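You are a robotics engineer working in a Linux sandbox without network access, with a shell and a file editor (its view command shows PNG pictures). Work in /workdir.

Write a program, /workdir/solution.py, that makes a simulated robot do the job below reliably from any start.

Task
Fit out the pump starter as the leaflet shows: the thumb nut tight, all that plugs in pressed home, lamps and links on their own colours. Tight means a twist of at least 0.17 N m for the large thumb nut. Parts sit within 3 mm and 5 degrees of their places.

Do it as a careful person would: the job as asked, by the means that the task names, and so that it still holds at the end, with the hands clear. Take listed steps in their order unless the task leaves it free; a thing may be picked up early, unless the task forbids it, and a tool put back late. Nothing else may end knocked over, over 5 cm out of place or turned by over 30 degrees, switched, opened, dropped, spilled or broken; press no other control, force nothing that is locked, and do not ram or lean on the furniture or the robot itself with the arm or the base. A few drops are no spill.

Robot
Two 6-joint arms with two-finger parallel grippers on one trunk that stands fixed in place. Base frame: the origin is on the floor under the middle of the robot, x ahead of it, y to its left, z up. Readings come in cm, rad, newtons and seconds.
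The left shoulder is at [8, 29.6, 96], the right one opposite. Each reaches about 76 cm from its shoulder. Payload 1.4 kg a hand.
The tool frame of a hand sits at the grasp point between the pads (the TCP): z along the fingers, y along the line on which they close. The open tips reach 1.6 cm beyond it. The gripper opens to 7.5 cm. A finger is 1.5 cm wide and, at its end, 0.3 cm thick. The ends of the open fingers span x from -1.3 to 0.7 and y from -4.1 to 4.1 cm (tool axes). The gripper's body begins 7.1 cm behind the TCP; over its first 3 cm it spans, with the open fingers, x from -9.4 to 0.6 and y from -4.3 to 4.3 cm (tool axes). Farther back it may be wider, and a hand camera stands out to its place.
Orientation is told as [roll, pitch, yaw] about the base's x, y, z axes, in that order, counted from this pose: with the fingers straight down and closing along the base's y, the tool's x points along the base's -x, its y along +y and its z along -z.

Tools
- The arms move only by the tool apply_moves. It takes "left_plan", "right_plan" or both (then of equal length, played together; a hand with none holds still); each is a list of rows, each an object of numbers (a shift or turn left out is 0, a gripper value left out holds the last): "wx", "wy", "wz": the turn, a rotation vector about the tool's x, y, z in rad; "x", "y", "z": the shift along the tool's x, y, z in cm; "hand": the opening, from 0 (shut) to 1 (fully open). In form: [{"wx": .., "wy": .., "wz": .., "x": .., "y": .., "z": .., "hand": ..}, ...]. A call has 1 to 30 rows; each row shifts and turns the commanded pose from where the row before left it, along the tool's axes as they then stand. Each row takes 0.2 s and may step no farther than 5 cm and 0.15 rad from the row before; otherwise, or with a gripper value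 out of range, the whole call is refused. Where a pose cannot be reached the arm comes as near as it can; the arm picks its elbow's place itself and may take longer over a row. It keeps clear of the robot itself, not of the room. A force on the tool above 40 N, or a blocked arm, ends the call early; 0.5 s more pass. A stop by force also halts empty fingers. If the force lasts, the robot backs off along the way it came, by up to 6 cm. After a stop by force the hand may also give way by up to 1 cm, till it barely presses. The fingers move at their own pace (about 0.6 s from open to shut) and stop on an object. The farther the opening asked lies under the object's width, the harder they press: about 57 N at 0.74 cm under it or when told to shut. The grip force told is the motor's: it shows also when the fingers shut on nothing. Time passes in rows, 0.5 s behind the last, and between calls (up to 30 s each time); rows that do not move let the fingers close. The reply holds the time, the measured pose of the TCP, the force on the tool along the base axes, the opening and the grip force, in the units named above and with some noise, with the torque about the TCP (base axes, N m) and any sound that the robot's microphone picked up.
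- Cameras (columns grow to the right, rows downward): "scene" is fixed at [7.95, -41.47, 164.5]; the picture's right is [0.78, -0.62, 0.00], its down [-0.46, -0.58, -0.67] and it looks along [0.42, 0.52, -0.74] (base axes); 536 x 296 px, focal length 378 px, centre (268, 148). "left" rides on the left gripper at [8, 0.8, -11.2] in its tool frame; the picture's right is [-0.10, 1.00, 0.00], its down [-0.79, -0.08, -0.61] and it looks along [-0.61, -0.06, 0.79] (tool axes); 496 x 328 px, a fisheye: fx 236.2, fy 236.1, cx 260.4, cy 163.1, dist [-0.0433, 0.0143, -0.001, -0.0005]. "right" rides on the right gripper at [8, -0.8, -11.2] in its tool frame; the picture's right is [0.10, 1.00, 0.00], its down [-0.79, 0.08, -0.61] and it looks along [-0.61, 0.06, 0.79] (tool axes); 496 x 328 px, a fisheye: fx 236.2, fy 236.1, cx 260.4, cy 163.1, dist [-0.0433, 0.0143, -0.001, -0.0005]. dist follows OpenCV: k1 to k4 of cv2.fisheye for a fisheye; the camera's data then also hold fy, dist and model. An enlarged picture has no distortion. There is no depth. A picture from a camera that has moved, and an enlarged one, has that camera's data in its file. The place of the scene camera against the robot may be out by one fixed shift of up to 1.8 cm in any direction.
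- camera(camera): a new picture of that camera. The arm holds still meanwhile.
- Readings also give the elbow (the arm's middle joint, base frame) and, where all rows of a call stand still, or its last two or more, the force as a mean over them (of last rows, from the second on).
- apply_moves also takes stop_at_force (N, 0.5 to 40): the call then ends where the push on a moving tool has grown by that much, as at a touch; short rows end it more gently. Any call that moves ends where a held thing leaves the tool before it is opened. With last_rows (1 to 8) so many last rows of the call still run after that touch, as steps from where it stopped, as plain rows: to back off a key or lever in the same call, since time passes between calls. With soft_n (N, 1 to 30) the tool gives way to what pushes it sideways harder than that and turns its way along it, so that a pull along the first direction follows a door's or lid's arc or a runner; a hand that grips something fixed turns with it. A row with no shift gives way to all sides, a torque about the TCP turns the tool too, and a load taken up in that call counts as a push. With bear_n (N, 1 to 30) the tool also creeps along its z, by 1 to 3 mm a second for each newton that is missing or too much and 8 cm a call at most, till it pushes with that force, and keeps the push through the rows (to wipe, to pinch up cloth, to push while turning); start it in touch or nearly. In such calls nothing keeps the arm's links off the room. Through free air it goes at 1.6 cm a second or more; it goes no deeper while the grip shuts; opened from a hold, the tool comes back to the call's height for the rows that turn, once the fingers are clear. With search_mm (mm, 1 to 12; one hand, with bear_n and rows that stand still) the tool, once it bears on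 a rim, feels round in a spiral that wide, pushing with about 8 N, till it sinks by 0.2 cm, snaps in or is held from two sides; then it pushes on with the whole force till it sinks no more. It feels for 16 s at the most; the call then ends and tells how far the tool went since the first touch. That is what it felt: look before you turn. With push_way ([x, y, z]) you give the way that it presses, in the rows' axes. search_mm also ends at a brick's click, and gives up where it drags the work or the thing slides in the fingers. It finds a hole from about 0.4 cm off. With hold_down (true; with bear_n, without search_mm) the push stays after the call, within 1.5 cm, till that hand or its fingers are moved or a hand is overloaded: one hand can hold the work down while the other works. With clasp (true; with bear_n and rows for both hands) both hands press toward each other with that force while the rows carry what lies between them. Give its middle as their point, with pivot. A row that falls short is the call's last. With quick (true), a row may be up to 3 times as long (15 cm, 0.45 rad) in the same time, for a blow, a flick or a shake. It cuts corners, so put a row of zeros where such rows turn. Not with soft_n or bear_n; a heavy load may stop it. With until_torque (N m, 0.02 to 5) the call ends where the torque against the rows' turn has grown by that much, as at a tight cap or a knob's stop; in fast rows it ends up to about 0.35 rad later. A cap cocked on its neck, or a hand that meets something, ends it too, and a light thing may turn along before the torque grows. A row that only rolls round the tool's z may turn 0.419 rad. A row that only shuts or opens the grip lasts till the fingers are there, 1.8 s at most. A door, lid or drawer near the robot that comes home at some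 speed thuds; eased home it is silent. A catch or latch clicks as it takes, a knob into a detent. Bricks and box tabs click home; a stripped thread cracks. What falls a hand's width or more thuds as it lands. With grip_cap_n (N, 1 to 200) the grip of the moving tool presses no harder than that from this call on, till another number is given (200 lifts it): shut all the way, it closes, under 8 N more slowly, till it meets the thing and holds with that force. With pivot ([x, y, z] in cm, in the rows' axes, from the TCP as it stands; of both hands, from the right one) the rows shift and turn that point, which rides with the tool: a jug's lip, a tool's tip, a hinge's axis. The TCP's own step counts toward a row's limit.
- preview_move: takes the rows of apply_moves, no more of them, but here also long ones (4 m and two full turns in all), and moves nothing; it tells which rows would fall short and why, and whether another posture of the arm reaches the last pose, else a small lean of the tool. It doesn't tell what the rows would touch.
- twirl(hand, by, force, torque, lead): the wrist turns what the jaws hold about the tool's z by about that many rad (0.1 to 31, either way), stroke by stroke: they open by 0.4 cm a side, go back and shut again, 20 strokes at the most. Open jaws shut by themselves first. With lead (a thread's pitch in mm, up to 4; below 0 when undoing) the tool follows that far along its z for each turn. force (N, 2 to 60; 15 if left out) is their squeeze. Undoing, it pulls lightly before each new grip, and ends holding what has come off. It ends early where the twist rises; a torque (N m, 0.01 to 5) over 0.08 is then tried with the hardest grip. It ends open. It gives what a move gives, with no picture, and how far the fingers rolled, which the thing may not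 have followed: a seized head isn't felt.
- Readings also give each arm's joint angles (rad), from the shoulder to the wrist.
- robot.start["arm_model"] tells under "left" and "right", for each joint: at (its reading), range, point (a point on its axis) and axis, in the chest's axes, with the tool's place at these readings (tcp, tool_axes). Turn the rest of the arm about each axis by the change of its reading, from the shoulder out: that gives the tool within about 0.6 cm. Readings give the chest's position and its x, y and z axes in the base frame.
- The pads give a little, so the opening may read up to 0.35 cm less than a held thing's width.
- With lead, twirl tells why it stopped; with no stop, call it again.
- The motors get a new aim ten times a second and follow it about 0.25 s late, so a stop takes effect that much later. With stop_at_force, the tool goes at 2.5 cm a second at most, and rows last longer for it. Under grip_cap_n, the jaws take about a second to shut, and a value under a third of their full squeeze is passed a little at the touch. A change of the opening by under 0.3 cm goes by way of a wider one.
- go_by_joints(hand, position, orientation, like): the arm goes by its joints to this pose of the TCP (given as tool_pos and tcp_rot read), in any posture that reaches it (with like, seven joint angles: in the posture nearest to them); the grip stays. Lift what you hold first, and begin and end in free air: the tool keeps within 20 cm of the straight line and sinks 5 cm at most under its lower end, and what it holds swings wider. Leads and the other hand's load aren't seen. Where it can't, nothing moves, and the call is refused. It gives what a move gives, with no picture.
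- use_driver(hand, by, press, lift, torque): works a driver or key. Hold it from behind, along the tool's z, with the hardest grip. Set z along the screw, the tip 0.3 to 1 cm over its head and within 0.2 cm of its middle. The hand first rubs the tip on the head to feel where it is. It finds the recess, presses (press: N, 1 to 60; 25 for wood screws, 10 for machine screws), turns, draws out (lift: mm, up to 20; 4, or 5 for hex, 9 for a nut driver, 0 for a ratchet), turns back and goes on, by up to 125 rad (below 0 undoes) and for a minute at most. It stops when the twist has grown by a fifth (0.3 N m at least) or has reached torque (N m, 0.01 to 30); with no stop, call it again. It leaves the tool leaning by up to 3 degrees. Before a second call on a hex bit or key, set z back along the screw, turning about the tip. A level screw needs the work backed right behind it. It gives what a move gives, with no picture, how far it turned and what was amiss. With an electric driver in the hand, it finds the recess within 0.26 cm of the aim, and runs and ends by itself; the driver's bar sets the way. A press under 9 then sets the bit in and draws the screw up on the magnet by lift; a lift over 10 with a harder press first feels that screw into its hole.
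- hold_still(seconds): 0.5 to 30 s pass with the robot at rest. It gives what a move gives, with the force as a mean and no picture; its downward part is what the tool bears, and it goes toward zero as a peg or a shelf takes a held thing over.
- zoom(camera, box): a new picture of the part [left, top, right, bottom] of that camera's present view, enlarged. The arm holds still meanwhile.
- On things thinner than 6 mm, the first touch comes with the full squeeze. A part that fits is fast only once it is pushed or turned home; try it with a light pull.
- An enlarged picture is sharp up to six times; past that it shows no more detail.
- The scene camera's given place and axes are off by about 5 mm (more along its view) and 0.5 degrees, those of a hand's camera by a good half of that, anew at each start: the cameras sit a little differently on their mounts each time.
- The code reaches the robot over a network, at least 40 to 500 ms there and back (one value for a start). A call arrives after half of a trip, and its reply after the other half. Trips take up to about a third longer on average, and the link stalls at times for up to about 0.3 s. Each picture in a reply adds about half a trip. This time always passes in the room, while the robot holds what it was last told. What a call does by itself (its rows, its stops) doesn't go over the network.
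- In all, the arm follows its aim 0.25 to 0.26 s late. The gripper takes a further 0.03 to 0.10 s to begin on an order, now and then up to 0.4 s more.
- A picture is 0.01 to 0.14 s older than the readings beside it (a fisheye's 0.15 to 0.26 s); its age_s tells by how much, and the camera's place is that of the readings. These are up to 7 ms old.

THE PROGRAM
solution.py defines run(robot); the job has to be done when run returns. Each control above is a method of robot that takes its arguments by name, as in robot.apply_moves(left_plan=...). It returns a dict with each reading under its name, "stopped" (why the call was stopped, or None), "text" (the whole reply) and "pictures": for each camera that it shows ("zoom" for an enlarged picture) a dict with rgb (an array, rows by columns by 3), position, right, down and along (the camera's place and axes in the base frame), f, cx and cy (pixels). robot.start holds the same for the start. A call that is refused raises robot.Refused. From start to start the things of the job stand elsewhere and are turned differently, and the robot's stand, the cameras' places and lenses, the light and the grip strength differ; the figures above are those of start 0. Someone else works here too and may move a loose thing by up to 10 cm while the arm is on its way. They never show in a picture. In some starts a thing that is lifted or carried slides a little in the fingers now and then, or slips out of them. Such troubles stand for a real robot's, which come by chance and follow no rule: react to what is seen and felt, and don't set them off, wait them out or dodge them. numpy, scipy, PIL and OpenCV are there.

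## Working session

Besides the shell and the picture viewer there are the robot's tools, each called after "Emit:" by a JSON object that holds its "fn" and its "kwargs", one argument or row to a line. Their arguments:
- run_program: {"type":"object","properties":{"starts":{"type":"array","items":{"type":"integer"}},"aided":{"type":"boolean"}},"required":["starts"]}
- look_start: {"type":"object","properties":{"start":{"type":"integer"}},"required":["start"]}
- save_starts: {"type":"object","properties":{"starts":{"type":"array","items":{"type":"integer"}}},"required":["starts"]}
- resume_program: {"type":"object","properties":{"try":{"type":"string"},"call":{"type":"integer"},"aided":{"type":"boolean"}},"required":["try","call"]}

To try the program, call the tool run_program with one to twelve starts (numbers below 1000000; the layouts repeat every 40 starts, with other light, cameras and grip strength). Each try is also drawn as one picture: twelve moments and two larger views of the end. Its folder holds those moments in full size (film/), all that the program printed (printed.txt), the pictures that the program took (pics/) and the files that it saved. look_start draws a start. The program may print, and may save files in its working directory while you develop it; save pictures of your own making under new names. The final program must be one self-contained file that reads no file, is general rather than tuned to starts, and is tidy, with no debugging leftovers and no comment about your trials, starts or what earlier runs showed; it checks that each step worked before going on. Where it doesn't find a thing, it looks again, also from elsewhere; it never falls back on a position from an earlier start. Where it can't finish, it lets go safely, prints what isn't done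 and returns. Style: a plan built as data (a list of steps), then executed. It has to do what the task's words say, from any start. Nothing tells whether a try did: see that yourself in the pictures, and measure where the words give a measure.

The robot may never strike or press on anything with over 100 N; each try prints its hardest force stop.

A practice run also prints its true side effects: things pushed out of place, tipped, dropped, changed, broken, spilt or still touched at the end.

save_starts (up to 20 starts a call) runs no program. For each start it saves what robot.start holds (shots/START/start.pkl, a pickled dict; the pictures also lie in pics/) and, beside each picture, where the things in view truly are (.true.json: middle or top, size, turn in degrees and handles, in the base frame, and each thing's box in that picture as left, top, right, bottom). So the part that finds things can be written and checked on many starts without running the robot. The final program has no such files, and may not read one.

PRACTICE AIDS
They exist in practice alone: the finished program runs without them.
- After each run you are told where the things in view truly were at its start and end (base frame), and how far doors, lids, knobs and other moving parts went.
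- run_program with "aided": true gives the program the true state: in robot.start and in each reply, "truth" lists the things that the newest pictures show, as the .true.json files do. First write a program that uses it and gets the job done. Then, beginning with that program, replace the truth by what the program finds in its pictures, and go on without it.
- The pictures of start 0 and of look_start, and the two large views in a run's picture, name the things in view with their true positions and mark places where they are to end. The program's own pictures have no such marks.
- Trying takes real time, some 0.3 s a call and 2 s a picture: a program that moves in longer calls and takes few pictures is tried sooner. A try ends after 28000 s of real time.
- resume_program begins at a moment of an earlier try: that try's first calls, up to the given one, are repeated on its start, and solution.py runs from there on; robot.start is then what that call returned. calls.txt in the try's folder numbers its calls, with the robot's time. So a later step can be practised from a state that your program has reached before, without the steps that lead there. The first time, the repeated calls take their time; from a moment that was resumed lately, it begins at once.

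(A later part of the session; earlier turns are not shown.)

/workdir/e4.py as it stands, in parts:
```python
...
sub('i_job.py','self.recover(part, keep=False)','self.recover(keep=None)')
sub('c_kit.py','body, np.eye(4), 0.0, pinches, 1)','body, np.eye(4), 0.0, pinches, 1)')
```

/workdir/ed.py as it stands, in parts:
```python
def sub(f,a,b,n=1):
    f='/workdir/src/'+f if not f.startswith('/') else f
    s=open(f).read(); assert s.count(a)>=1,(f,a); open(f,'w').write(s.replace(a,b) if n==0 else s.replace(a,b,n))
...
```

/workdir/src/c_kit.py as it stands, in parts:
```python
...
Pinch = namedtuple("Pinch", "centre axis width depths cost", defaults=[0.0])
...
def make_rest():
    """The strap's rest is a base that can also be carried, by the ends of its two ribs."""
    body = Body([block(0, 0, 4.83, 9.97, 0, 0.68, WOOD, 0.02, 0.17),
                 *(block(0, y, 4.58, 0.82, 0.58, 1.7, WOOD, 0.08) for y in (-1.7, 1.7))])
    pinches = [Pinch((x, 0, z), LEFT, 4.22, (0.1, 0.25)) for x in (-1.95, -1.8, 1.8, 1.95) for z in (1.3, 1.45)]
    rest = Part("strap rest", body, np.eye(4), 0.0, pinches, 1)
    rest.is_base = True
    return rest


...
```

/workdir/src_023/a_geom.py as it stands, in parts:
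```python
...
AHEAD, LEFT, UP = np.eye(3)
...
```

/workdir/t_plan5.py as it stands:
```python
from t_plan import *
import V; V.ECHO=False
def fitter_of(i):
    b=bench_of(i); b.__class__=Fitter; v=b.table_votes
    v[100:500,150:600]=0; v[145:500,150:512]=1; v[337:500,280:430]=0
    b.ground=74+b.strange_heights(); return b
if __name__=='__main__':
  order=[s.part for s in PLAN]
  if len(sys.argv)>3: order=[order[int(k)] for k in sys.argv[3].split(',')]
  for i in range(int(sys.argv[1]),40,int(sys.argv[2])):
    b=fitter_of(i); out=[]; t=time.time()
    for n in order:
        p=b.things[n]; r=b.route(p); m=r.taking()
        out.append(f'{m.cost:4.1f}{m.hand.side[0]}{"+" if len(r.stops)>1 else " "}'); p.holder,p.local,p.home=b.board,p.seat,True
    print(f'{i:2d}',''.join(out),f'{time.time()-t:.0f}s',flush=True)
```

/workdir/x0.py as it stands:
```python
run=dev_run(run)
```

```bash
cd /workdir; cat ed.py; cat devpre.py; cat build.py; cat L; cat t15.py
```

```text
def sub(f,a,b,n=1):
    f='/workdir/src/'+f if not f.startswith('/') else f
    s=open(f).read(); assert s.count(a)>=1,(f,a); open(f,'w').write(s.replace(a,b) if n==0 else s.replace(a,b,n))
def cut(f,a,b,new):
    """replace from the start of a up to (not including) b"""
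    f='/workdir/src/'+f
    s=open(f).read(); i=s.index(a); j=s.index(b,i+1) if b else len(s); open(f,'w').write(s[:i]+new+s[j:])
import pickle, time, traceback
np.set_printoptions(suppress=True,precision=3,linewidth=200)
class Log:
    me=None
    def __init__(s,robot):
        Log.me=s; s.r=robot; s.start=robot.start; s.Refused=robot.Refused; s.log=[('start',{},s.slim(robot.start))]; s.t0=time.time(); s.shown=0; s.pics=0
    def slim(s,r):
        d={k:v for k,v in r.items() if k not in('pictures',)}
        d['pictures']={c:{k:v for k,v in p.items() if k!='rgb'} for c,p in r.get('pictures',{}).items()}
        return d
    def __getattr__(s,n):
        def f(**k):
            if s.log[-1][0]=='zoom': SNAPS[len(s.log)-1]=snap(Fitter.me)
            r=getattr(s.r,n)(**k); s.log.append((n,k,s.slim(r)))
            if r.get('stopped'): LOG('STOPPED',r['stopped'])
            extra=[l for l in r['text'].split('\n') if n!='zoom' and not l.startswith(('head pan','clock','left_','right_','chest','left joints','right joints','stops so far'))]
            if extra: LOG('SAID',extra)
            return r
        return f
    def save(s): pickle.dump(s.log,open('log.pkl','wb')); pickle.dump(COLOURS,open('colours.pkl','wb')); pickle.dump(SNAPS,open('snaps.pkl','wb'))
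LINES=[]
def LOG(*a):
    m=Log.me
    line=(f'[{len(m.log)-1+BASE} {time.time()-m.t0:.0f}s] ' if m else '')+' '.join(str(round(float(x),3)) if isinstance(x,(float,np.floating)) else str(x) for x in a)
    LINES.append(line)
    if ECHO: print(line)
ECHO=False
def overlay(pc,items,others=(),scale=1):
    im=cv2.resize(pc.rgb,None,fx=scale,fy=scale,interpolation=cv2.INTER_CUBIC)
    for body,T in items:
        e=visible_edges(pc,body,T,others,6.)
        if not len(e.points): continue
        _,px,n=project_edges(pc,e,T); d,w=find_edges(pc,px,n,e.colours,1)
        for p,dd,ww in zip(px,d,w):
            cv2.circle(im,tuple(np.round(((p+.5)*scale-.5)*8).astype(int)),6,(0,255,0) if abs(dd)<1.8 and ww>.12 else (255,0,255),-1,cv2.LINE_AA,3)
    return im
SHOWING=True; COLOURS=[]
def SHOW(pictures,body,fit,others,name):
    m=Log.me
    if m and SHOWING:
        m.shown+=1
        if fit.quality>.68:
            pc=pictures[0]; u=np.stack(np.meshgrid(np.arange(2,pc.size[0],4),np.arange(2,pc.size[1],4)),-1); sh=u.shape[:2]; u=u.reshape(-1,2)
            rays=unit(np.c_[(u-pc.centre)/pc.f,np.ones(len(u))]); dep,lab=first_hits([(body,fit.pose)],np.zeros(3),rays)
            lab[first_hits(others,np.zeros(3),rays,.4)[0]<dep-.5]=-1
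            L=lab.reshape(sh).astype(np.float32); k=np.ones((3,3)); ok=((cv2.erode(L,k)==L)&(cv2.dilate(L,k)==L)).ravel()&(lab>=0)
            idx=pc.index[u[:,1],u[:,0]]
            for c in np.unique(lab[ok]): COLOURS.append((name,int(c),np.random.permutation(idx[ok&(lab==c)])[:150].astype(np.int32)))
        cv2.imwrite(f'fit_{len(m.log)-1+BASE:04d}_{name.replace(" ","_")}.jpg',overlay(pictures[0],[(body,fit.pose)],others)[...,::-1],[1,88])
BASE=0
def CHECK(f,tag):
    m=Log.me
    if not m: return
    n=len(m.log)-1+BASE
    def hn(h): return None if h is None else h.side if isinstance(h,Hand) else h.name
    st={'start':getattr(f,'start0',m.start),'things':{k:(hn(t.holder),t.local,getattr(t,'doubt',None),getattr(t,'home',False),{a:getattr(t,a,None) for a in('astray','held_width','last_rest','snapped','origin','seat')}) for k,t in f.things.items()},'votes':f.table_votes.astype(np.float16),
        'hands':{s:{k:v for k,v in h.__dict__.items() if k not in('robot','arm','errors','lens','reply')}|{'sightings':h.errors.sightings,'reply':m.slim(h.reply)} for s,h in f.hands.items()}}
    pickle.dump(st,open(f'state_{n:04d}.pkl','wb')); LOG('CHECK',tag,n)
    open('lines.txt','w').write('\n'.join(LINES)+'\n')
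    if tag in('done','trouble'): m.save()
def restore(r,path):
    global BASE
    st=pickle.load(open(path,'rb')); BASE=int(path[-8:-4]); r.start=st['start']; f=Fitter(r); f.start0=st['start']
    for k,(h,l,*more) in st['things'].items():
        f.things[k].doubt,f.things[k].home=more[:2]; f.things[k].__dict__.update(*more[2:])
        if f.things[k].astray: f.things[k].set_down=spins(f.things[k].folds)
        if h=='board' and f.things[k].home: l=f.things[k].seat
        f.things[k].holder=None if h is None else f.hands.get(h) or f.things[h]; f.things[k].local=l
    f.table_votes=st['votes'].astype(np.float32); f.ground=f.level+f.strange_heights()
    for s,d in st['hands'].items():
        h=f.hands[s]; si=d.pop('sightings'); h.__dict__.update(d)
        if si:
            h.errors.sightings=si[:-1]; rd,e,db=si[-1]; true=offset_by(rd,e); lv=inv(adjoint(pose(true[:3,:3])))
            h.errors.learn(rd.copy(),true,lv@(db-PoseErrors.NOISE)@lv.T)
    return f
def dev_run(body):
    def run(robot):
        r=Log(robot)
        try: body(r)
        except Exception: LOG(traceback.format_exc()); print(traceback.format_exc().strip().split("\n")[-1][-100:])
        finally:
            r.save(); open('lines.txt','w').write('\n'.join(LINES)+'\n')
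    return run
SNAPS={}
def snap(f):
    def hn(h): return None if h is None else h.side if isinstance(h,Hand) else h.name
    return {'things':{k:(hn(t.holder),t.local,getattr(t,'doubt',None),getattr(t,'home',False)) for k,t in f.things.items()},
            'hands':{s:dict(pose=h.pose,mount=h.mount,width=h.width,gain=h.gain,side=s) for s,h in f.hands.items()}}
_init=Fitter.__init__
def _hook(s,r): Fitter.me=s; _init(s,r)
Fitter.__init__=_hook
import sys,glob,re
src=''.join(open(f).read() for f in sorted(glob.glob('/workdir/src/[a-y]_*.py')))
if len(sys.argv)>1:
    src+='\n\n'+open('/workdir/devpre.py').read()+'\n'+''.join(open(f).read() for f in sys.argv[1:])
else:
    src=''.join(l for l in src.splitlines(True) if not l.rstrip().endswith('# DEV'))
compile(src,'s','exec');open('/workdir/solution.py','w').write(src)
#!/bin/bash
# L run start [grep pattern]
grep -vE "head pan|^ |^Trace|^$|SAID ..stops so far: [0-9]+..$" runs/$(printf %03d $1)_start$2/lines.txt | grep -E "${3:-.}" | sed -E 's/ +/ /g; s/\[ /[/g; s/ \]/]/g; s/ [0-9]+s\]/]/; s/([^0-9])0\./\1\./g; s/np.float64//g' | cut -c1-${W:-190}
from t_plan5 import *
class Stop_(Exception): pass
def play(b,tag):
    b.unfound=frozenset(); t=time.time(); out=[tag]
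    rest,strap=b.things['strap rest'],b.things['strap']
    def deliver(p,goals):
        r=b.route(p,goals); m=r.taking(); p.origin=p.pose if p.origin is None else p.origin; T=p.pose@m.stance
        p.holder,p.local=m.hand,inv(m.stance); m.hand.width=m.width; st,pl=r.placing()
        out.append(f'| {p.name[-4:]} {m.cost:.1f}{m.hand.side[0]} m{r.margin} tilt {np.degrees(np.arccos(-T[2,2])):.0f} > ({pl[0,3]:.0f},{pl[1,3]:.0f}) hd {np.degrees(six_of(pl)[5]):.0f}'); p.holder,p.local=None,pl; raise Stop_
    b.deliver=deliver
    try:
        for fn in (b.make_way,b.fetch):
            with contextlib.suppress(Stop_): fn(rest)
        with contextlib.suppress(Stop_): b.make_way(strap)
        m=b.route(strap).first_move(); S=m.stance
        out.append(f'| strap {m.cost:.1f}{m.hand.side[0]} lean {np.degrees(np.arcsin(S[2,1])):.0f}')
        strap.holder,strap.local=b.board,strap.seat
        for fn in (b.make_way,b.put_back):
            with contextlib.suppress(Stop_): fn(rest)
    except Trouble as e: out.append(str(e))
    print(*out,f'{time.time()-t:.0f}s',flush=True)
if __name__=='__main__':
  for i in eval(sys.argv[1]):
    b=fitter_of(i)
    for n in('run capacitor','start capacitor'): p=b.things[n]; p.holder,p.local,p.home=b.board,p.seat,True
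    play(b,f'{i:2d}')
```

```bash
cd /workdir; python - <<'E'
from ed import *
sub('c_kit.py','''    pinches = [Pinch((x, 0, z), LEFT, 4.22, (0.1, 0.25)) for x in (-1.95, -1.8, 1.8, 1.95) for z in (1.3, 1.45)]
''','''    pinches = [Pinch((x, y, z), LEFT, width, (0.1, 0.25), cost) for x in (-1.95, -1.8, 1.8, 1.95) for z in (1.3, 1.45)
               for y, width, cost in ((0, 4.22, 0.0), (-1.7, 0.82, 1.0), (1.7, 0.82, 1.0))]
''')
sub('c_kit.py',"by the ends of its two ribs.","by the ends of one or both of its ribs.")
E
export OMP_NUM_THREADS=1; (python t15.py "range(0,40,2)" > p0.txt 2>&1 &) ; python t15.py "range(1,40,2)" > p1.txt 2>&1; sleep 20; cat p0.txt p1.txt | sort -n | cut -c1-200
```

```text
 0 | rest 9.8r m1.0 tilt 40 > (43,8) hd -20 | strap 7.6l lean -25 | rest 1.0r m1.0 tilt 35 > (65,-18) hd -2 25s
 1 | rest 10.4r m1.0 tilt 50 > (43,8) hd -20 | strap 7.6l lean -25 | rest 1.7r m1.0 tilt 50 > (69,-16) hd -18 25s
 2 | rest 11.9r m1.0 tilt 45 > (41,-4) hd -40 | strap 7.5l lean -25 | rest 2.9r m1.0 tilt 45 > (65,-12) hd -25 17s
 3 | rest 10.3r m1.0 tilt 45 > (43,8) hd -20 | strap 7.6l lean -25 | rest 1.6r m1.0 tilt 40 > (64,-11) hd 5 18s
 4 | rest 10.6r m1.0 tilt 40 > (46,-16) hd -40 | strap 8.2l lean -25 | rest 1.4r m1.0 tilt 40 > (66,-16) hd -17 14s
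 5 | rest 11.0r m1.0 tilt 40 > (43,8) hd -20 | strap 7.6l lean -25 | rest 1.4r m1.0 tilt 40 > (67,-14) hd -8 15s
 6 | rest 10.0r m1.0 tilt 45 > (43,7) hd -20 | strap 7.6l lean -25 | rest 1.2r m1.0 tilt 40 > (66,-18) hd -22 17s
 7 | rest 11.0r m1.0 tilt 45 > (43,8) hd -20 | strap 7.6l lean -25 | rest 1.6r m1.0 tilt 40 > (70,-17) hd 13 17s
 8 | rest 10.1r m1.0 tilt 45 > (47,7) hd -20 | strap 7.6l lean -25 | rest 1.4r m1.0 tilt 45 > (68,-17) hd 36 16s
 9 | rest 11.4r m1.0 tilt 50 > (43,7) hd -20 | strap 7.6l lean -25 | rest 2.5r m1.0 tilt 45 > (66,-16) hd -35 17s
10 | rest 10.7r m1.0 tilt 40 > (43,8) hd -20 | strap 7.6l lean -25 | rest 1.5r m1.0 tilt 35 > (67,-17) hd -11 15s
11 | rest 9.9r m1.0 tilt 45 > (43,8) hd -20 | strap 7.6l lean -25 | rest 1.3r m1.0 tilt 45 > (68,-14) hd 0 16s
12 | rest 11.2r m1.0 tilt 35 > (43,2) hd -40 | strap 7.5l lean -25 | rest 1.7r m1.0 tilt 35 > (67,-18) hd -14 15s
13 | rest 10.7r m1.0 tilt 45 > (43,8) hd -20 | strap 7.6l lean -25 | rest 2.1r m1.0 tilt 40 > (65,-13) hd -24 15s
14 | rest 10.9r m1.0 tilt 40 > (43,8) hd -20 | strap 7.6l lean -25 | rest 1.4r m1.0 tilt 40 > (69,-18) hd 4 15s
15 | rest 10.5r m1.0 tilt 35 > (47,5) hd -20 | strap 7.6l lean -25 | rest 0.9r m1.0 tilt 35 > (65,-15) hd 7 15s
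16 | rest 11.3r m1.0 tilt 35 > (41,-2) hd -40 | strap 7.5l lean -25 | rest 1.7r m1.0 tilt 35 > (66,-13) hd 8 15s
17 | rest 12.7r m1.0 tilt 45 > (41,-3) hd -40 | strap 7.5l lean -25 | rest 3.8r m1.0 tilt 50 > (70,-11) hd 8 15s
18 | rest 10.4r m1.0 tilt 50 > (43,8) hd -20 | strap 7.6l lean -25 | rest 1.9r m1.0 tilt 45 > (67,-14) hd -26 16s
19 | rest 13.6r m1.0 tilt 35 > (39,6) hd -20 | strap 7.7l lean -25 | rest 2.5r m1.0 tilt 35 > (64,-12) hd -18 16s
20 | rest 10.3r m1.0 tilt 50 > (41,9) hd -20 | strap 7.6l lean -25 | rest 1.7r m1.0 tilt 45 > (71,-15) hd 25 15s
21 | rest 10.0r m1.0 tilt 45 > (47,7) hd -20 | strap 7.6l lean -25 | rest 1.8r m1.0 tilt 40 > (67,-16) hd 13 15s
22 | rest 10.5r m1.0 tilt 45 > (44,14) hd 0 | strap 8.1l lean -25 | rest 1.3r m1.0 tilt 45 > (68,-17) hd -4 14s
23 | rest 10.4r m1.0 tilt 45 > (43,8) hd -20 | strap 7.6l lean -25 | rest 1.8r m1.0 tilt 45 > (70,-15) hd 7 15s
24 | rest 11.9r m1.0 tilt 50 > (43,8) hd -20 | strap 7.6l lean -25 | rest 2.8r m1.0 tilt 50 > (72,-16) hd -13 15s
25 | rest 10.6r m1.0 tilt 35 > (44,3) hd -20 | strap 7.7l lean -25 | rest 0.9r m1.0 tilt 35 > (65,-13) hd -1 15s
26 | rest 11.9r m1.0 tilt 35 > (48,10) hd 0 | strap 8.5l lean -25 | rest 1.5r m1.0 tilt 35 > (65,-12) hd -8 14s
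27 | rest 11.9r m1.0 tilt 45 > (42,10) hd -20 | strap 7.6l lean -25 | rest 3.4r m1.0 tilt 40 > (68,-16) hd -18 15s
28 | rest 11.1r m1.0 tilt 35 > (41,3) hd -20 | strap 7.8l lean -25 | rest 1.4r m1.0 tilt 35 > (67,-15) hd -4 17s
29 | rest 11.1r m1.0 tilt 40 > (43,8) hd -20 | strap 7.6l lean -25 | rest 2.2r m1.0 tilt 35 > (66,-12) hd -3 16s
30 | rest 11.2r m1.0 tilt 40 > (43,8) hd -20 | strap 7.6l lean -25 | rest 2.2r m1.0 tilt 40 > (68,-15) hd 0 16s
31 | rest 9.8r m1.0 tilt 40 > (43,8) hd -20 | strap 7.6l lean -25 | rest 1.1r m1.0 tilt 40 > (66,-13) hd 12 16s
32 | rest 10.7r m1.0 tilt 40 > (43,8) hd -20 | strap 7.6l lean -25 | rest 1.7r m1.0 tilt 40 > (65,-11) hd 3 17s
33 | rest 11.7r m1.0 tilt 40 > (43,9) hd -20 | strap 7.6l lean -25 | rest 2.1r m1.0 tilt 40 > (67,-17) hd -20 16s
34 | rest 10.5r m1.0 tilt 50 > (43,8) hd -20 | strap 7.6l lean -25 | rest 2.7r m1.0 tilt 50 > (70,-11) hd 10 15s
35 | rest 11.0r m1.0 tilt 35 > (47,5) hd -20 | strap 7.6l lean -25 | rest 1.4r m1.0 tilt 35 > (66,-15) hd -12 15s
36 | rest 10.7r m1.0 tilt 50 > (39,8) hd -20 | strap 7.7l lean -25 | rest 2.0r m1.0 tilt 50 > (70,-14) hd -15 15s
37 no grasp leads to its place 9s
38 | rest 10.7r m1.0 tilt 35 > (40,-4) hd -40 | strap 7.6l lean -25 | rest 1.2r m1.0 tilt 35 > (67,-15) hd 3 15s
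39 | rest 10.3r m1.0 tilt 50 > (43,8) hd -20 | strap 7.6l lean -25 | rest 1.8r m1.0 tilt 45 > (71,-16) hd -5 15s
```

```bash
cd /workdir; python build.py x0.py; rm -rf src_025; cp -r src src_025
```

```text
(no output)
```

Emit:
{"fn": "run_program", "kwargs": {
  "starts": [137,139,150,124,153,122,142,149]
}}

```text
start 137: the program ran to its end; ended at 1705 s after 1236 calls; force stops 0; side effects: none; picture: runs/025_start137/film.png
truly, at the start (base frame, cm): start capacitor middle [56.8, 35.7, 77.6], turned -107.0 degrees; run capacitor middle [69.3, 27.7, 77.6], turned -98.0 degrees; capacitor strap middle [71.0, -10.4, 76.0], turned -82.0 degrees; fuse carrier middle [48.6, 20.1, 76.5], turned -94.0 degrees; plug-in relay middle [40.8, 20.7, 76.7], turned -94.0 degrees; fuse carrier middle [48.2, 14.5, 76.5], turned -94.0 degrees; plug-in relay middle [40.4, 15.1, 76.7], turned -94.0 degrees; red pilot lamp middle [51.5, -16.4, 76.3], turned -98.0 degrees; red link plug middle [44.9, -20.1, 76.2], turned -98.0 degrees; yellow pilot lamp middle [50.8, -20.8, 76.3], turned -98.0 degrees; yellow link plug middle [46.2, -11.0, 76.2], turned -98.0 degrees; green pilot lamp middle [52.1, -12.0, 76.3], turned -98.0 degrees; blue link plug middle [45.5, -15.6, 76.2], turned -98.0 degrees; large thumb nut middle [63.0, -16.2, 74.7], turned -103.0 degrees; fuse block middle [44.8, 17.6, 74.7], turned -94.0 degrees; lamp block middle [48.5, -16.0, 74.7], turned -98.0 degrees
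truly, at the end (base frame, cm): start capacitor middle [65.1, 15.8, 78.8], turned -140.0 degrees; run capacitor middle [65.1, 9.4, 78.8], turned -177.0 degrees; capacitor strap middle [65.1, 12.6, 82.1], turned -89.0 degrees; fuse carrier middle [64.3, -0.6, 77.5], turned -90.0 degrees; plug-in relay middle [58.9, 16.4, 77.7], turned -90.0 degrees; fuse carrier middle [64.3, 3.8, 77.5], turned -90.0 degrees; plug-in relay middle [58.9, 11.2, 77.7], turned -90.0 degrees; red pilot lamp middle [58.3, 6.4, 77.3], turned -50.0 degrees; red link plug middle [54.6, 14.2, 77.2], turned -90.0 degrees; yellow pilot lamp middle [58.2, 2.5, 77.3], turned -121.0 degrees; yellow link plug middle [54.6, 9.0, 77.2], turned -90.0 degrees; green pilot lamp middle [58.3, -1.4, 77.3], turned -90.0 degrees; blue link plug middle [54.6, 3.8, 77.2], turned -90.0 degrees; large thumb nut middle [65.1, 12.6, 83.1], turned -127.0 degrees; brown mailer left front ear middle [41.8, -39.5, 74.1], turned to -0.0 degrees (shut 90.0, open 0.0); fuse block middle [44.8, 17.6, 74.7], turned -94.0 degrees
truly, parts that move: brown mailer left front ear turns from 90 (shut) to 0 (open) degrees: -0 at the start, -0 to -0 on the way, -0 at the end; brown mailer left inner wall turns from 90 (shut) to 0 (open) degrees: 0 at the start, 0 to 0 on the way, 0 at the end

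start 139: the program ran to its end; ended at 3435 s after 2148 calls; force stops 4, the hardest at 40 N; side effects: none; picture: runs/025_start139/film.png
truly, at the start (base frame, cm): start capacitor middle [64.4, 34.7, 77.6], turned -98.0 degrees; run capacitor middle [60.5, 24.6, 77.6], turned -104.0 degrees; capacitor strap middle [66.2, -10.0, 76.0], turned -108.0 degrees; fuse carrier middle [50.2, 34.3, 76.5], turned -106.0 degrees; plug-in relay middle [42.7, 36.4, 76.7], turned -106.0 degrees; fuse carrier middle [48.7, 28.9, 76.5], turned -106.0 degrees; plug-in relay middle [41.2, 31.0, 76.7], turned -106.0 degrees; red pilot lamp middle [49.8, -7.2, 76.3], turned -86.0 degrees; red link plug middle [44.1, -12.2, 76.2], turned -86.0 degrees; yellow pilot lamp middle [50.1, -11.6, 76.3], turned -86.0 degrees; yellow link plug middle [43.5, -3.0, 76.2], turned -86.0 degrees; green pilot lamp middle [49.5, -2.8, 76.3], turned -86.0 degrees; blue link plug middle [43.8, -7.6, 76.2], turned -86.0 degrees; large thumb nut middle [56.8, -10.4, 74.7], turned -105.0 degrees; brown mailer left front ear middle [41.8, -39.5, 74.1], turned to -0.0 degrees (shut 90.0, open 0.0); brown mailer front wall middle [41.7, -51.0, 74.1], turned to 0.0 degrees (shut 90.0, open 0.0)
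truly, at the end (base frame, cm): start capacitor middle [65.1, 15.8, 78.8], turned -125.0 degrees; run capacitor middle [65.1, 9.4, 78.8], turned -129.0 degrees; capacitor strap middle [65.1, 12.6, 82.1], turned -88.0 degrees; fuse carrier middle [64.2, -0.7, 77.6], turned 90.0 degrees; plug-in relay middle [58.9, 16.4, 77.7], turned -90.0 degrees; fuse carrier middle [64.3, 3.8, 77.5], turned -90.0 degrees; plug-in relay middle [58.9, 11.2, 77.7], turned -90.0 degrees; red pilot lamp middle [58.3, 6.4, 77.3], turned -47.0 degrees; red link plug middle [54.6, 14.2, 77.2], turned -90.0 degrees; yellow pilot lamp middle [58.3, 2.5, 77.3], turned -120.0 degrees; yellow link plug middle [54.6, 9.0, 77.2], turned -90.0 degrees; green pilot lamp middle [58.2, -1.4, 77.3], turned -90.0 degrees; blue link plug middle [54.6, 3.8, 77.2], turned -90.0 degrees; large thumb nut middle [65.1, 12.6, 83.1], turned 108.0 degrees; fuse block middle [46.1, 32.5, 74.7], turned -107.0 degrees; brown mailer left front ear middle [41.8, -39.5, 74.1], turned to -0.0 degrees (shut 90.0, open 0.0)
truly, parts that move: brown mailer left front ear turns from 90 (shut) to 0 (open) degrees: -0 at the start, -0 to -0 on the way, -0 at the end; brown mailer front wall turns from 90 (shut) to 0 (open) degrees: 0 at the start, 0 to 0 on the way, 0 at the end; brown mailer left inner wall turns from 90 (shut) to 0 (open) degrees: 0 at the start, 0 to 0 on the way, 0 at the end
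thumb nut: the arm has no way there
thumb nut: the arm has no way there
thumb nut: the arm has no way there
thumb nut: it is not where it was
thumb nut: it is not where it was
thumb nut: it does not go into its place
second fuse carrier: it has slipped from its hold

start 150: the program ran to its end; ended at 1888 s after 1433 calls; force stops 0; side effects: none; picture: runs/025_start150/film.png
truly, at the start (base frame, cm): start capacitor middle [65.7, 35.8, 77.6], turned -115.0 degrees; run capacitor middle [67.4, 23.6, 77.6], turned -97.0 degrees; capacitor strap middle [69.3, -13.7, 76.0], turned -90.0 degrees; fuse carrier middle [52.5, 34.6, 76.5], turned -102.0 degrees; plug-in relay middle [44.8, 36.3, 76.7], turned -102.0 degrees; fuse carrier middle [51.3, 29.2, 76.5], turned -102.0 degrees; plug-in relay middle [43.7, 30.8, 76.7], turned -102.0 degrees; red pilot lamp middle [50.8, -7.6, 76.3], turned -63.0 degrees; red link plug middle [47.5, -14.4, 76.2], turned -63.0 degrees; yellow pilot lamp middle [52.8, -11.5, 76.3], turned -63.0 degrees; yellow link plug middle [43.3, -6.2, 76.2], turned -63.0 degrees; green pilot lamp middle [48.8, -3.6, 76.3], turned -63.0 degrees; blue link plug middle [45.4, -10.3, 76.2], turned -63.0 degrees; large thumb nut middle [62.2, -7.0, 74.7], turned -86.0 degrees; lamp block middle [48.1, -8.9, 74.7], turned -63.0 degrees; fuse block middle [48.4, 32.6, 74.7], turned -102.0 degrees
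truly, at the end (base frame, cm): start capacitor middle [65.1, 15.8, 78.8], turned -151.0 degrees; run capacitor middle [65.1, 9.4, 78.8], turned -130.0 degrees; capacitor strap middle [65.1, 12.6, 82.1], turned -88.0 degrees; fuse carrier middle [64.3, -0.6, 77.5], turned -90.0 degrees; plug-in relay middle [58.9, 16.4, 77.7], turned -90.0 degrees; fuse carrier middle [64.3, 3.9, 77.5], turned -90.0 degrees; plug-in relay middle [58.8, 11.2, 77.7], turned -90.0 degrees; red pilot lamp middle [58.3, 6.4, 77.3], turned -30.0 degrees; red link plug middle [54.6, 14.2, 77.2], turned -90.0 degrees; yellow pilot lamp middle [58.3, 2.5, 77.3], turned -91.0 degrees; yellow link plug middle [54.6, 9.0, 77.2], turned -90.0 degrees; green pilot lamp middle [58.3, -1.4, 77.3], turned -81.0 degrees; blue link plug middle [54.6, 3.8, 77.2], turned -90.0 degrees; large thumb nut middle [65.1, 12.6, 83.1], turned -165.0 degrees; brown mailer left front ear middle [41.8, -39.5, 74.1], turned to -0.0 degrees (shut 90.0, open 0.0); fuse block middle [48.4, 32.7, 74.7], turned -102.0 degrees
truly, parts that move: brown mailer left front ear turns from 90 (shut) to 0 (open) degrees: -0 at the start, -0 to -0 on the way, -0 at the end; brown mailer left inner wall turns from 90 (shut) to 0 (open) degrees: 0 at the start, 0 to 0 on the way, 0 at the end

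start 124: the program ran to its end; ended at 687 s after 365 calls; force stops 0; side effects: none; picture: runs/025_start124/film.png
truly, at the start (base frame, cm): start capacitor middle [51.2, 32.7, 77.6], turned -108.0 degrees; run capacitor middle [64.8, 25.5, 77.6], turned -60.0 degrees; capacitor strap middle [66.4, -15.5, 76.0], turned -107.0 degrees; fuse carrier middle [47.3, 23.7, 76.5], turned -80.0 degrees; plug-in relay middle [39.6, 22.3, 76.7], turned -80.0 degrees; fuse carrier middle [48.3, 18.2, 76.5], turned -80.0 degrees; plug-in relay middle [40.6, 16.8, 76.7], turned -80.0 degrees; red pilot lamp middle [47.2, -1.8, 76.3], turned -65.0 degrees; red link plug middle [43.7, -8.5, 76.2], turned -65.0 degrees; yellow pilot lamp middle [49.1, -5.8, 76.3], turned -65.0 degrees; yellow link plug middle [39.8, -0.2, 76.2], turned -65.0 degrees; green pilot lamp middle [45.3, 2.2, 76.3], turned -65.0 degrees; blue link plug middle [41.8, -4.4, 76.2], turned -65.0 degrees; large thumb nut middle [59.2, -5.5, 74.7], turned -124.0 degrees; brown mailer left front ear middle [41.8, -39.5, 74.1], turned to -0.0 degrees (shut 90.0, open 0.0); brown mailer front wall middle [41.7, -51.0, 74.1], turned to 0.0 degrees (shut 90.0, open 0.0)
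truly, at the end (base frame, cm): start capacitor middle [65.1, 15.8, 78.8], turned -131.0 degrees; run capacitor middle [65.1, 9.4, 78.8], turned -99.0 degrees; capacitor strap middle [65.1, 12.6, 82.1], turned -90.0 degrees; fuse carrier middle [47.3, 23.7, 76.5], turned -80.0 degrees; plug-in relay middle [39.6, 22.3, 76.7], turned -80.0 degrees; fuse carrier middle [48.3, 18.2, 76.5], turned -80.0 degrees; plug-in relay middle [40.6, 16.8, 76.7], turned -80.0 degrees; red pilot lamp middle [47.2, -1.8, 76.3], turned -65.0 degrees; red link plug middle [43.7, -8.5, 76.2], turned -65.0 degrees; yellow pilot lamp middle [49.1, -5.8, 76.3], turned -65.0 degrees; yellow link plug middle [39.8, -0.2, 76.2], turned -65.0 degrees; green pilot lamp middle [45.3, 2.2, 76.3], turned -65.0 degrees; blue link plug middle [41.8, -4.4, 76.2], turned -65.0 degrees; large thumb nut middle [55.0, -8.6, 74.7], turned -113.0 degrees; brown mailer left front ear middle [41.8, -39.5, 74.1], turned to -0.0 degrees (shut 90.0, open 0.0); fuse block middle [44.2, 20.3, 74.7], turned -80.0 degrees
truly, parts that move: brown mailer left front ear turns from 90 (shut) to 0 (open) degrees: -0 at the start, -0 to -0 on the way, -0 at the end; brown mailer front wall turns from 90 (shut) to 0 (open) degrees: 0 at the start, 0 to 0 on the way, 0 at the end; brown mailer left inner wall turns from 90 (shut) to 0 (open) degrees: 0 at the start, 0 to 0 on the way, 0 at the end
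thumb nut: no grasp leads to its place
thumb nut: no grasp leads to its place
thumb nut: no grasp leads to its place
thumb nut: no grasp leads to its place
thumb nut: no grasp leads to its place
thumb nut: no grasp leads to its place
thumb nut: no grasp leads to its place
thumb nut: no grasp leads to its place
Giving up (the thumb nut could not be fitted). Not done: thumb nut, first fuse carrier, second fuse carrier, first relay, second relay, green lamp, yellow lamp, red lamp, blue link, yellow link, red link

start 153: the program ran to its end; ended at 2146 s after 1312 calls; force stops 0; side effects: none; picture: runs/025_start153/film.png
truly, at the start (base frame, cm): start capacitor middle [72.8, 37.9, 77.6], turned -78.0 degrees; run capacitor middle [64.4, 25.0, 77.6], turned -60.0 degrees; capacitor strap middle [67.9, -16.6, 76.0], turned -110.0 degrees; fuse carrier middle [48.3, 36.5, 76.5], turned -64.0 degrees; plug-in relay middle [41.3, 33.1, 76.7], turned -64.0 degrees; fuse carrier middle [50.8, 31.5, 76.5], turned -64.0 degrees; plug-in relay middle [43.8, 28.1, 76.7], turned -64.0 degrees; red pilot lamp middle [49.0, -11.1, 76.3], turned -128.0 degrees; red link plug middle [41.4, -11.0, 76.2], turned -128.0 degrees; yellow pilot lamp middle [46.3, -14.6, 76.3], turned -128.0 degrees; yellow link plug middle [47.1, -3.8, 76.2], turned -128.0 degrees; green pilot lamp middle [51.7, -7.7, 76.3], turned -128.0 degrees; blue link plug middle [44.3, -7.4, 76.2], turned -128.0 degrees; large thumb nut middle [68.5, -7.4, 74.7], turned -92.0 degrees; brown mailer left front ear middle [41.8, -39.5, 74.1], turned to -0.0 degrees (shut 90.0, open 0.0); brown mailer front wall middle [41.7, -51.0, 74.1], turned to 0.0 degrees (shut 90.0, open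 0.0)
truly, at the end (base frame, cm): start capacitor middle [65.0, 15.8, 78.8], turned -133.0 degrees; run capacitor middle [65.1, 9.4, 78.8], turned -95.0 degrees; capacitor strap middle [65.1, 12.6, 82.1], turned -88.0 degrees; fuse carrier middle [64.3, -0.6, 77.5], turned -90.0 degrees; plug-in relay middle [58.9, 16.4, 77.7], turned -90.0 degrees; fuse carrier middle [64.3, 3.8, 77.5], turned -90.0 degrees; plug-in relay middle [58.9, 11.2, 77.7], turned -90.0 degrees; red pilot lamp middle [58.3, 6.4, 77.3], turned -91.0 degrees; red link plug middle [54.6, 14.2, 77.2], turned -90.0 degrees; yellow pilot lamp middle [58.3, 2.5, 77.3], turned -101.0 degrees; yellow link plug middle [54.6, 9.0, 77.2], turned -90.0 degrees; green pilot lamp middle [58.3, -1.4, 77.3], turned -119.0 degrees; blue link plug middle [54.6, 3.8, 77.2], turned -90.0 degrees; large thumb nut middle [65.1, 12.6, 83.1], turned -125.0 degrees; fuse block middle [46.3, 32.5, 74.7], turned -64.0 degrees; brown mailer left front ear middle [41.8, -39.5, 74.1], turned to -0.0 degrees (shut 90.0, open 0.0)
truly, parts that move: brown mailer left front ear turns from 90 (shut) to 0 (open) degrees: -0 at the start, -0 to -0 on the way, -0 at the end; brown mailer front wall turns from 90 (shut) to 0 (open) degrees: 0 at the start, 0 to 0 on the way, 0 at the end; brown mailer left inner wall turns from 90 (shut) to 0 (open) degrees: 0 at the start, 0 to 0 on the way, 0 at the end

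start 122: the program ran to its end; ended at 2070 s after 1411 calls; force stops 0; side effects: none; picture: runs/025_start122/film.png
truly, at the start (base frame, cm): start capacitor middle [58.1, 38.5, 77.6], turned -73.0 degrees; run capacitor middle [65.7, 31.8, 77.6], turned -104.0 degrees; capacitor strap middle [66.7, -9.9, 76.0], turned -115.0 degrees; fuse carrier middle [50.7, 29.8, 76.5], turned -55.0 degrees; plug-in relay middle [44.3, 25.4, 76.7], turned -55.0 degrees; fuse carrier middle [53.9, 25.2, 76.5], turned -55.0 degrees; plug-in relay middle [47.5, 20.8, 76.7], turned -55.0 degrees; red pilot lamp middle [52.7, -15.4, 76.3], turned -86.0 degrees; red link plug middle [47.1, -20.4, 76.2], turned -86.0 degrees; yellow pilot lamp middle [53.1, -19.8, 76.3], turned -86.0 degrees; yellow link plug middle [46.4, -11.3, 76.2], turned -86.0 degrees; green pilot lamp middle [52.4, -11.0, 76.3], turned -86.0 degrees; blue link plug middle [46.8, -15.9, 76.2], turned -86.0 degrees; large thumb nut middle [59.3, -8.6, 74.7], turned -105.0 degrees; brown mailer left front ear middle [41.8, -39.5, 74.1], turned to -0.0 degrees (shut 90.0, open 0.0); brown mailer front wall middle [41.7, -51.0, 74.1], turned to 0.0 degrees (shut 90.0, open 0.0)
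truly, at the end (base frame, cm): start capacitor middle [65.1, 15.8, 78.8], turned -150.0 degrees; run capacitor middle [65.1, 9.4, 78.8], turned -149.0 degrees; capacitor strap middle [65.1, 12.6, 82.1], turned -88.0 degrees; fuse carrier middle [64.3, -0.6, 77.5], turned -90.0 degrees; plug-in relay middle [58.9, 16.4, 77.7], turned -90.0 degrees; fuse carrier middle [64.3, 3.8, 77.5], turned -90.0 degrees; plug-in relay middle [58.8, 11.2, 77.7], turned -90.0 degrees; red pilot lamp middle [58.3, 6.4, 77.3], turned -47.0 degrees; red link plug middle [54.6, 14.2, 77.2], turned -90.0 degrees; yellow pilot lamp middle [58.3, 2.5, 77.3], turned -45.0 degrees; yellow link plug middle [54.6, 9.0, 77.2], turned -90.0 degrees; green pilot lamp middle [58.3, -1.4, 77.3], turned -80.0 degrees; blue link plug middle [54.6, 3.8, 77.2], turned -90.0 degrees; large thumb nut middle [65.1, 12.6, 83.1], turned -84.0 degrees; brown mailer left front ear middle [41.8, -39.5, 74.1], turned to -0.0 degrees (shut 90.0, open 0.0); fuse block middle [49.5, 25.4, 74.7], turned -55.0 degrees
truly, parts that move: brown mailer left front ear turns from 90 (shut) to 0 (open) degrees: -0 at the start, -0 to -0 on the way, -0 at the end; brown mailer front wall turns from 90 (shut) to 0 (open) degrees: 0 at the start, 0 to 0 on the way, 0 at the end; brown mailer left inner wall turns from 90 (shut) to 0 (open) degrees: 0 at the start, 0 to 0 on the way, 0 at the end
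start capacitor: the hand was stopped on its way

start 142: the program ran to its end; ended at 1863 s after 1478 calls; force stops 42, the hardest at 40 N; side effects: none; picture: runs/025_start142/film.png
truly, at the start (base frame, cm): start capacitor middle [67.0, 37.6, 77.6], turned -76.0 degrees; run capacitor middle [56.7, 22.9, 77.6], turned -84.0 degrees; capacitor strap middle [67.9, -17.1, 76.0], turned -94.0 degrees; fuse carrier middle [53.2, 35.6, 76.5], turned -94.0 degrees; plug-in relay middle [45.4, 36.2, 76.7], turned -94.0 degrees; fuse carrier middle [52.7, 30.0, 76.5], turned -94.0 degrees; plug-in relay middle [45.0, 30.6, 76.7], turned -94.0 degrees; red pilot lamp middle [46.2, -3.6, 76.3], turned -83.0 degrees; red link plug middle [40.7, -8.9, 76.2], turned -83.0 degrees; yellow pilot lamp middle [46.7, -8.0, 76.3], turned -83.0 degrees; yellow link plug middle [39.7, 0.3, 76.2], turned -83.0 degrees; green pilot lamp middle [45.7, 0.7, 76.3], turned -83.0 degrees; blue link plug middle [40.2, -4.3, 76.2], turned -83.0 degrees; large thumb nut middle [56.4, -5.6, 74.7], turned -93.0 degrees; brown mailer left front ear middle [41.8, -39.5, 74.1], turned to -0.0 degrees (shut 90.0, open 0.0); brown mailer front wall middle [41.7, -51.0, 74.1], turned to 0.0 degrees (shut 90.0, open 0.0)
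truly, at the end (base frame, cm): start capacitor middle [65.1, 15.8, 78.8], turned -154.0 degrees; run capacitor middle [65.1, 9.4, 78.8], turned -174.0 degrees; capacitor strap middle [65.1, 12.6, 82.1], turned -88.0 degrees; fuse carrier middle [64.3, -0.6, 77.5], turned -90.0 degrees; plug-in relay middle [58.9, 16.4, 77.7], turned -90.0 degrees; fuse carrier middle [64.3, 3.8, 77.5], turned -90.0 degrees; plug-in relay middle [58.9, 11.2, 77.7], turned -90.0 degrees; red pilot lamp middle [58.3, 6.4, 77.3], turned -49.0 degrees; red link plug middle [54.6, 14.2, 77.2], turned -90.0 degrees; yellow pilot lamp middle [58.3, 2.5, 77.3], turned -69.0 degrees; yellow link plug middle [54.6, 9.0, 77.2], turned -90.0 degrees; green pilot lamp middle [58.3, -1.4, 77.3], turned -51.0 degrees; blue link plug middle [54.6, 3.8, 77.2], turned -90.0 degrees; large thumb nut middle [65.1, 12.6, 83.1], turned -77.0 degrees; brown mailer left front ear middle [41.8, -39.5, 74.1], turned to -0.0 degrees (shut 90.0, open 0.0); brown mailer left inner wall middle [50.5, -31.6, 74.1], turned to 0.0 degrees (shut 90.0, open 0.0)
truly, parts that move: brown mailer left front ear turns from 90 (shut) to 0 (open) degrees: -0 at the start, -0 to -0 on the way, -0 at the end; brown mailer front wall turns from 90 (shut) to 0 (open) degrees: 0 at the start, 0 to 0 on the way, 0 at the end; brown mailer left inner wall turns from 90 (shut) to 0 (open) degrees: 0 at the start, 0 to 0 on the way, 0 at the end
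thumb nut: it does not go into its place
thumb nut: the arm has no way there

start 149: the program ran to its end; ended at 818 s after 420 calls; force stops 0; side effects: none; picture: runs/025_start149/film.png
truly, at the start (base frame, cm): start capacitor middle [72.1, 28.7, 77.6], turned -96.0 degrees; run capacitor middle [65.8, 26.7, 77.6], turned -71.0 degrees; capacitor strap middle [67.1, -10.9, 76.0], turned -93.0 degrees; fuse carrier middle [54.8, 33.1, 76.5], turned -73.0 degrees; plug-in relay middle [47.4, 30.8, 76.7], turned -73.0 degrees; fuse carrier middle [56.5, 27.7, 76.5], turned -73.0 degrees; plug-in relay middle [49.0, 25.4, 76.7], turned -73.0 degrees; red pilot lamp middle [48.3, -9.8, 76.3], turned -65.0 degrees; red link plug middle [44.9, -16.6, 76.2], turned -65.0 degrees; yellow pilot lamp middle [50.2, -13.8, 76.3], turned -65.0 degrees; yellow link plug middle [40.9, -8.3, 76.2], turned -65.0 degrees; green pilot lamp middle [46.4, -5.9, 76.3], turned -65.0 degrees; blue link plug middle [42.9, -12.4, 76.2], turned -65.0 degrees; large thumb nut middle [70.3, -2.5, 74.7], turned -91.0 degrees; lamp block middle [45.6, -11.1, 74.7], turned -65.0 degrees; fuse block middle [52.2, 29.3, 74.7], turned -73.0 degrees
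truly, at the end (base frame, cm): start capacitor middle [65.1, 15.8, 78.8], turned -143.0 degrees; run capacitor middle [65.1, 9.4, 78.8], turned -119.0 degrees; capacitor strap middle [65.1, 12.6, 82.1], turned -90.0 degrees; fuse carrier middle [54.8, 33.1, 76.5], turned -73.0 degrees; plug-in relay middle [47.4, 30.8, 76.7], turned -73.0 degrees; fuse carrier middle [56.5, 27.7, 76.5], turned -73.0 degrees; plug-in relay middle [49.0, 25.4, 76.7], turned -73.0 degrees; red pilot lamp middle [48.3, -9.8, 76.3], turned -65.0 degrees; red link plug middle [44.9, -16.6, 76.2], turned -65.0 degrees; yellow pilot lamp middle [50.2, -13.8, 76.3], turned -65.0 degrees; yellow link plug middle [40.9, -8.3, 76.2], turned -65.0 degrees; green pilot lamp middle [46.4, -5.9, 76.3], turned -65.0 degrees; blue link plug middle [42.9, -12.4, 76.2], turned -65.0 degrees; large thumb nut middle [70.3, -2.5, 74.7], turned -91.0 degrees; brown mailer left front ear middle [41.8, -39.5, 74.1], turned to -0.0 degrees (shut 90.0, open 0.0); brown mailer left inner wall middle [50.5, -31.6, 74.1], turned to 0.0 degrees (shut 90.0, open 0.0)
truly, parts that move: brown mailer left front ear turns from 90 (shut) to 0 (open) degrees: -0 at the start, -0 to -0 on the way, -0 at the end; brown mailer left inner wall turns from 90 (shut) to 0 (open) degrees: 0 at the start, 0 to 0 on the way, 0 at the end
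thumb nut: no grasp leads to its place
thumb nut: no grasp leads to its place
thumb nut: no grasp leads to its place
thumb nut: no grasp leads to its place
thumb nut: no grasp leads to its place
thumb nut: no grasp leads to its place
thumb nut: no grasp leads to its place
thumb nut: no grasp leads to its place
Giving up (the thumb nut could not be fitted). Not done: thumb nut, first fuse carrier, second fuse carrier, first relay, second relay, green lamp, yellow lamp, red lamp, blue link, yellow link, red link
```

```bash
cd /workdir; for s in 124 149; do echo == $s; W=170 ./L 25 $s 'taking|placing|make way|TROUBLE|CHECK|STOPPED' | head -32; done
```

```text
== 124
[30] taking run capacitor 7.687 left 7 1.0 [65.732 23.693 79.537 .135 2.528 -.042]
[35] taking run capacitor 7.677 left 7 1.0 [65.552 23.721 79.537 .131 2.528 -.041]
[52] CHECK held 52
[52] placing 4 7.144 7
[73] CHECK laid 73
[73] taking run capacitor 5.299 right 7 1.0 [47.193 8.884 79.99 -.36 2.07 .208]
[78] taking run capacitor 6.148 right 7 1.0 [47.453 8.933 79.39 -.361 2.07 .209]
[96] CHECK held 96
[96] placing 0 5.046 7
[121] CHECK done 121
[121] taking start capacitor 1.525 left 1 1.0 [52.325 31.822 79.455 .591 2.206 -.276]
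[126] taking start capacitor 1.519 left 1 1.0 [52.273 31.798 79.455 .59 2.206 -.275]
[146] CHECK held 146
[146] placing 0 .926 1
[175] CHECK done 175
[175] taking strap rest 10.486 right 48 1.0 [62.019 -16.372 76.578 .455 2.408 -.166]
[180] taking strap rest 10.595 right 48 1.0 [61.88 -16.486 76.642 .416 2.326 -.172]
[195] CHECK held 195
[195] placing 44 8.809 48
[220] CHECK done 220
[220] taking strap 8.371 left 10 1.0 [46.07 -16.92 77.072 -1.199 2.645 -.586]
[225] taking strap 8.691 left 10 1.0 [46.22 -17.08 77.072 -1.201 2.644 -.586]
[255] CHECK held 255
[255] placing 0 1.879 10
[279] CHECK done 279
[279] taking strap rest 1.126 right 17 1.0 [44.676 -15.236 76.613 .864 2.313 -.314]
[284] taking strap rest 1.123 right 17 1.0 [44.474 -15.023 76.613 .879 2.308 -.32]
[303] CHECK held 303
[303] placing 0 .72 17
[333] CHECK done 333
[333] taking thumb nut 4.761 right 31 1.0 [57.752 -7.914 76.101 -1.429 1.978 .592]
[337] TROUBLE thumb nut no grasp leads to its place
== 149
[30] taking run capacitor 7.568 left 5 1.0 [66.322 26.024 79.012 .067 2.443 -.024]
[35] taking run capacitor 7.559 left 5 1.0 [66.208 26.244 79.012 .073 2.443 -.026]
[56] CHECK held 56
[56] placing 2 6.985 5
[79] CHECK laid 79
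[79] taking run capacitor 5.035 right 5 1.0 [45.03 7.784 78.889 -.358 2.07 .207]
[84] taking run capacitor 5.615 right 5 1.0 [44.997 7.631 78.889 -.359 2.07 .207]
[113] CHECK held 113
[113] placing 0 5.428 5
[148] CHECK done 148
[148] taking start capacitor 3.047 left 1 1.0 [72.551 27.89 79.555 .273 2.256 -.127]
[153] taking start capacitor 3.026 left 1 1.0 [72.537 28.262 79.555 .275 2.255 -.128]
[175] CHECK held 175
[175] placing 0 1.612 1
[229] CHECK done 229
[229] taking strap rest 23.053 right 54 1.0 [63.347 -11.597 76.228 .115 2.441 -.042]
[234] taking strap rest 22.387 right 54 1.0 [63.249 -11.478 76.078 .099 2.442 -.036]
[255] CHECK held 255
[255] placing 6 20.448 54
[282] CHECK done 282
[282] taking strap 10.394 left 9 1.0 [42.291 8.697 77.319 1.162 2.476 -.258]
[287] taking strap 9.402 left 9 1.0 [41.738 8.788 76.559 1.165 2.241 .121]
[306] CHECK held 306
[306] placing 0 5.138 9
[337] CHECK done 337
[337] taking strap rest 1.962 right 17 1.0 [40.43 6.672 76.182 -.886 2.396 .28]
[342] taking strap rest 1.956 right 17 1.0 [40.441 6.472 76.182 -.875 2.399 .276]
[365] CHECK held 365
[365] placing 13 1.852 17
[392] CHECK done 392
[392] TROUBLE thumb nut no grasp leads to its place
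[392] CHECK trouble 392
```

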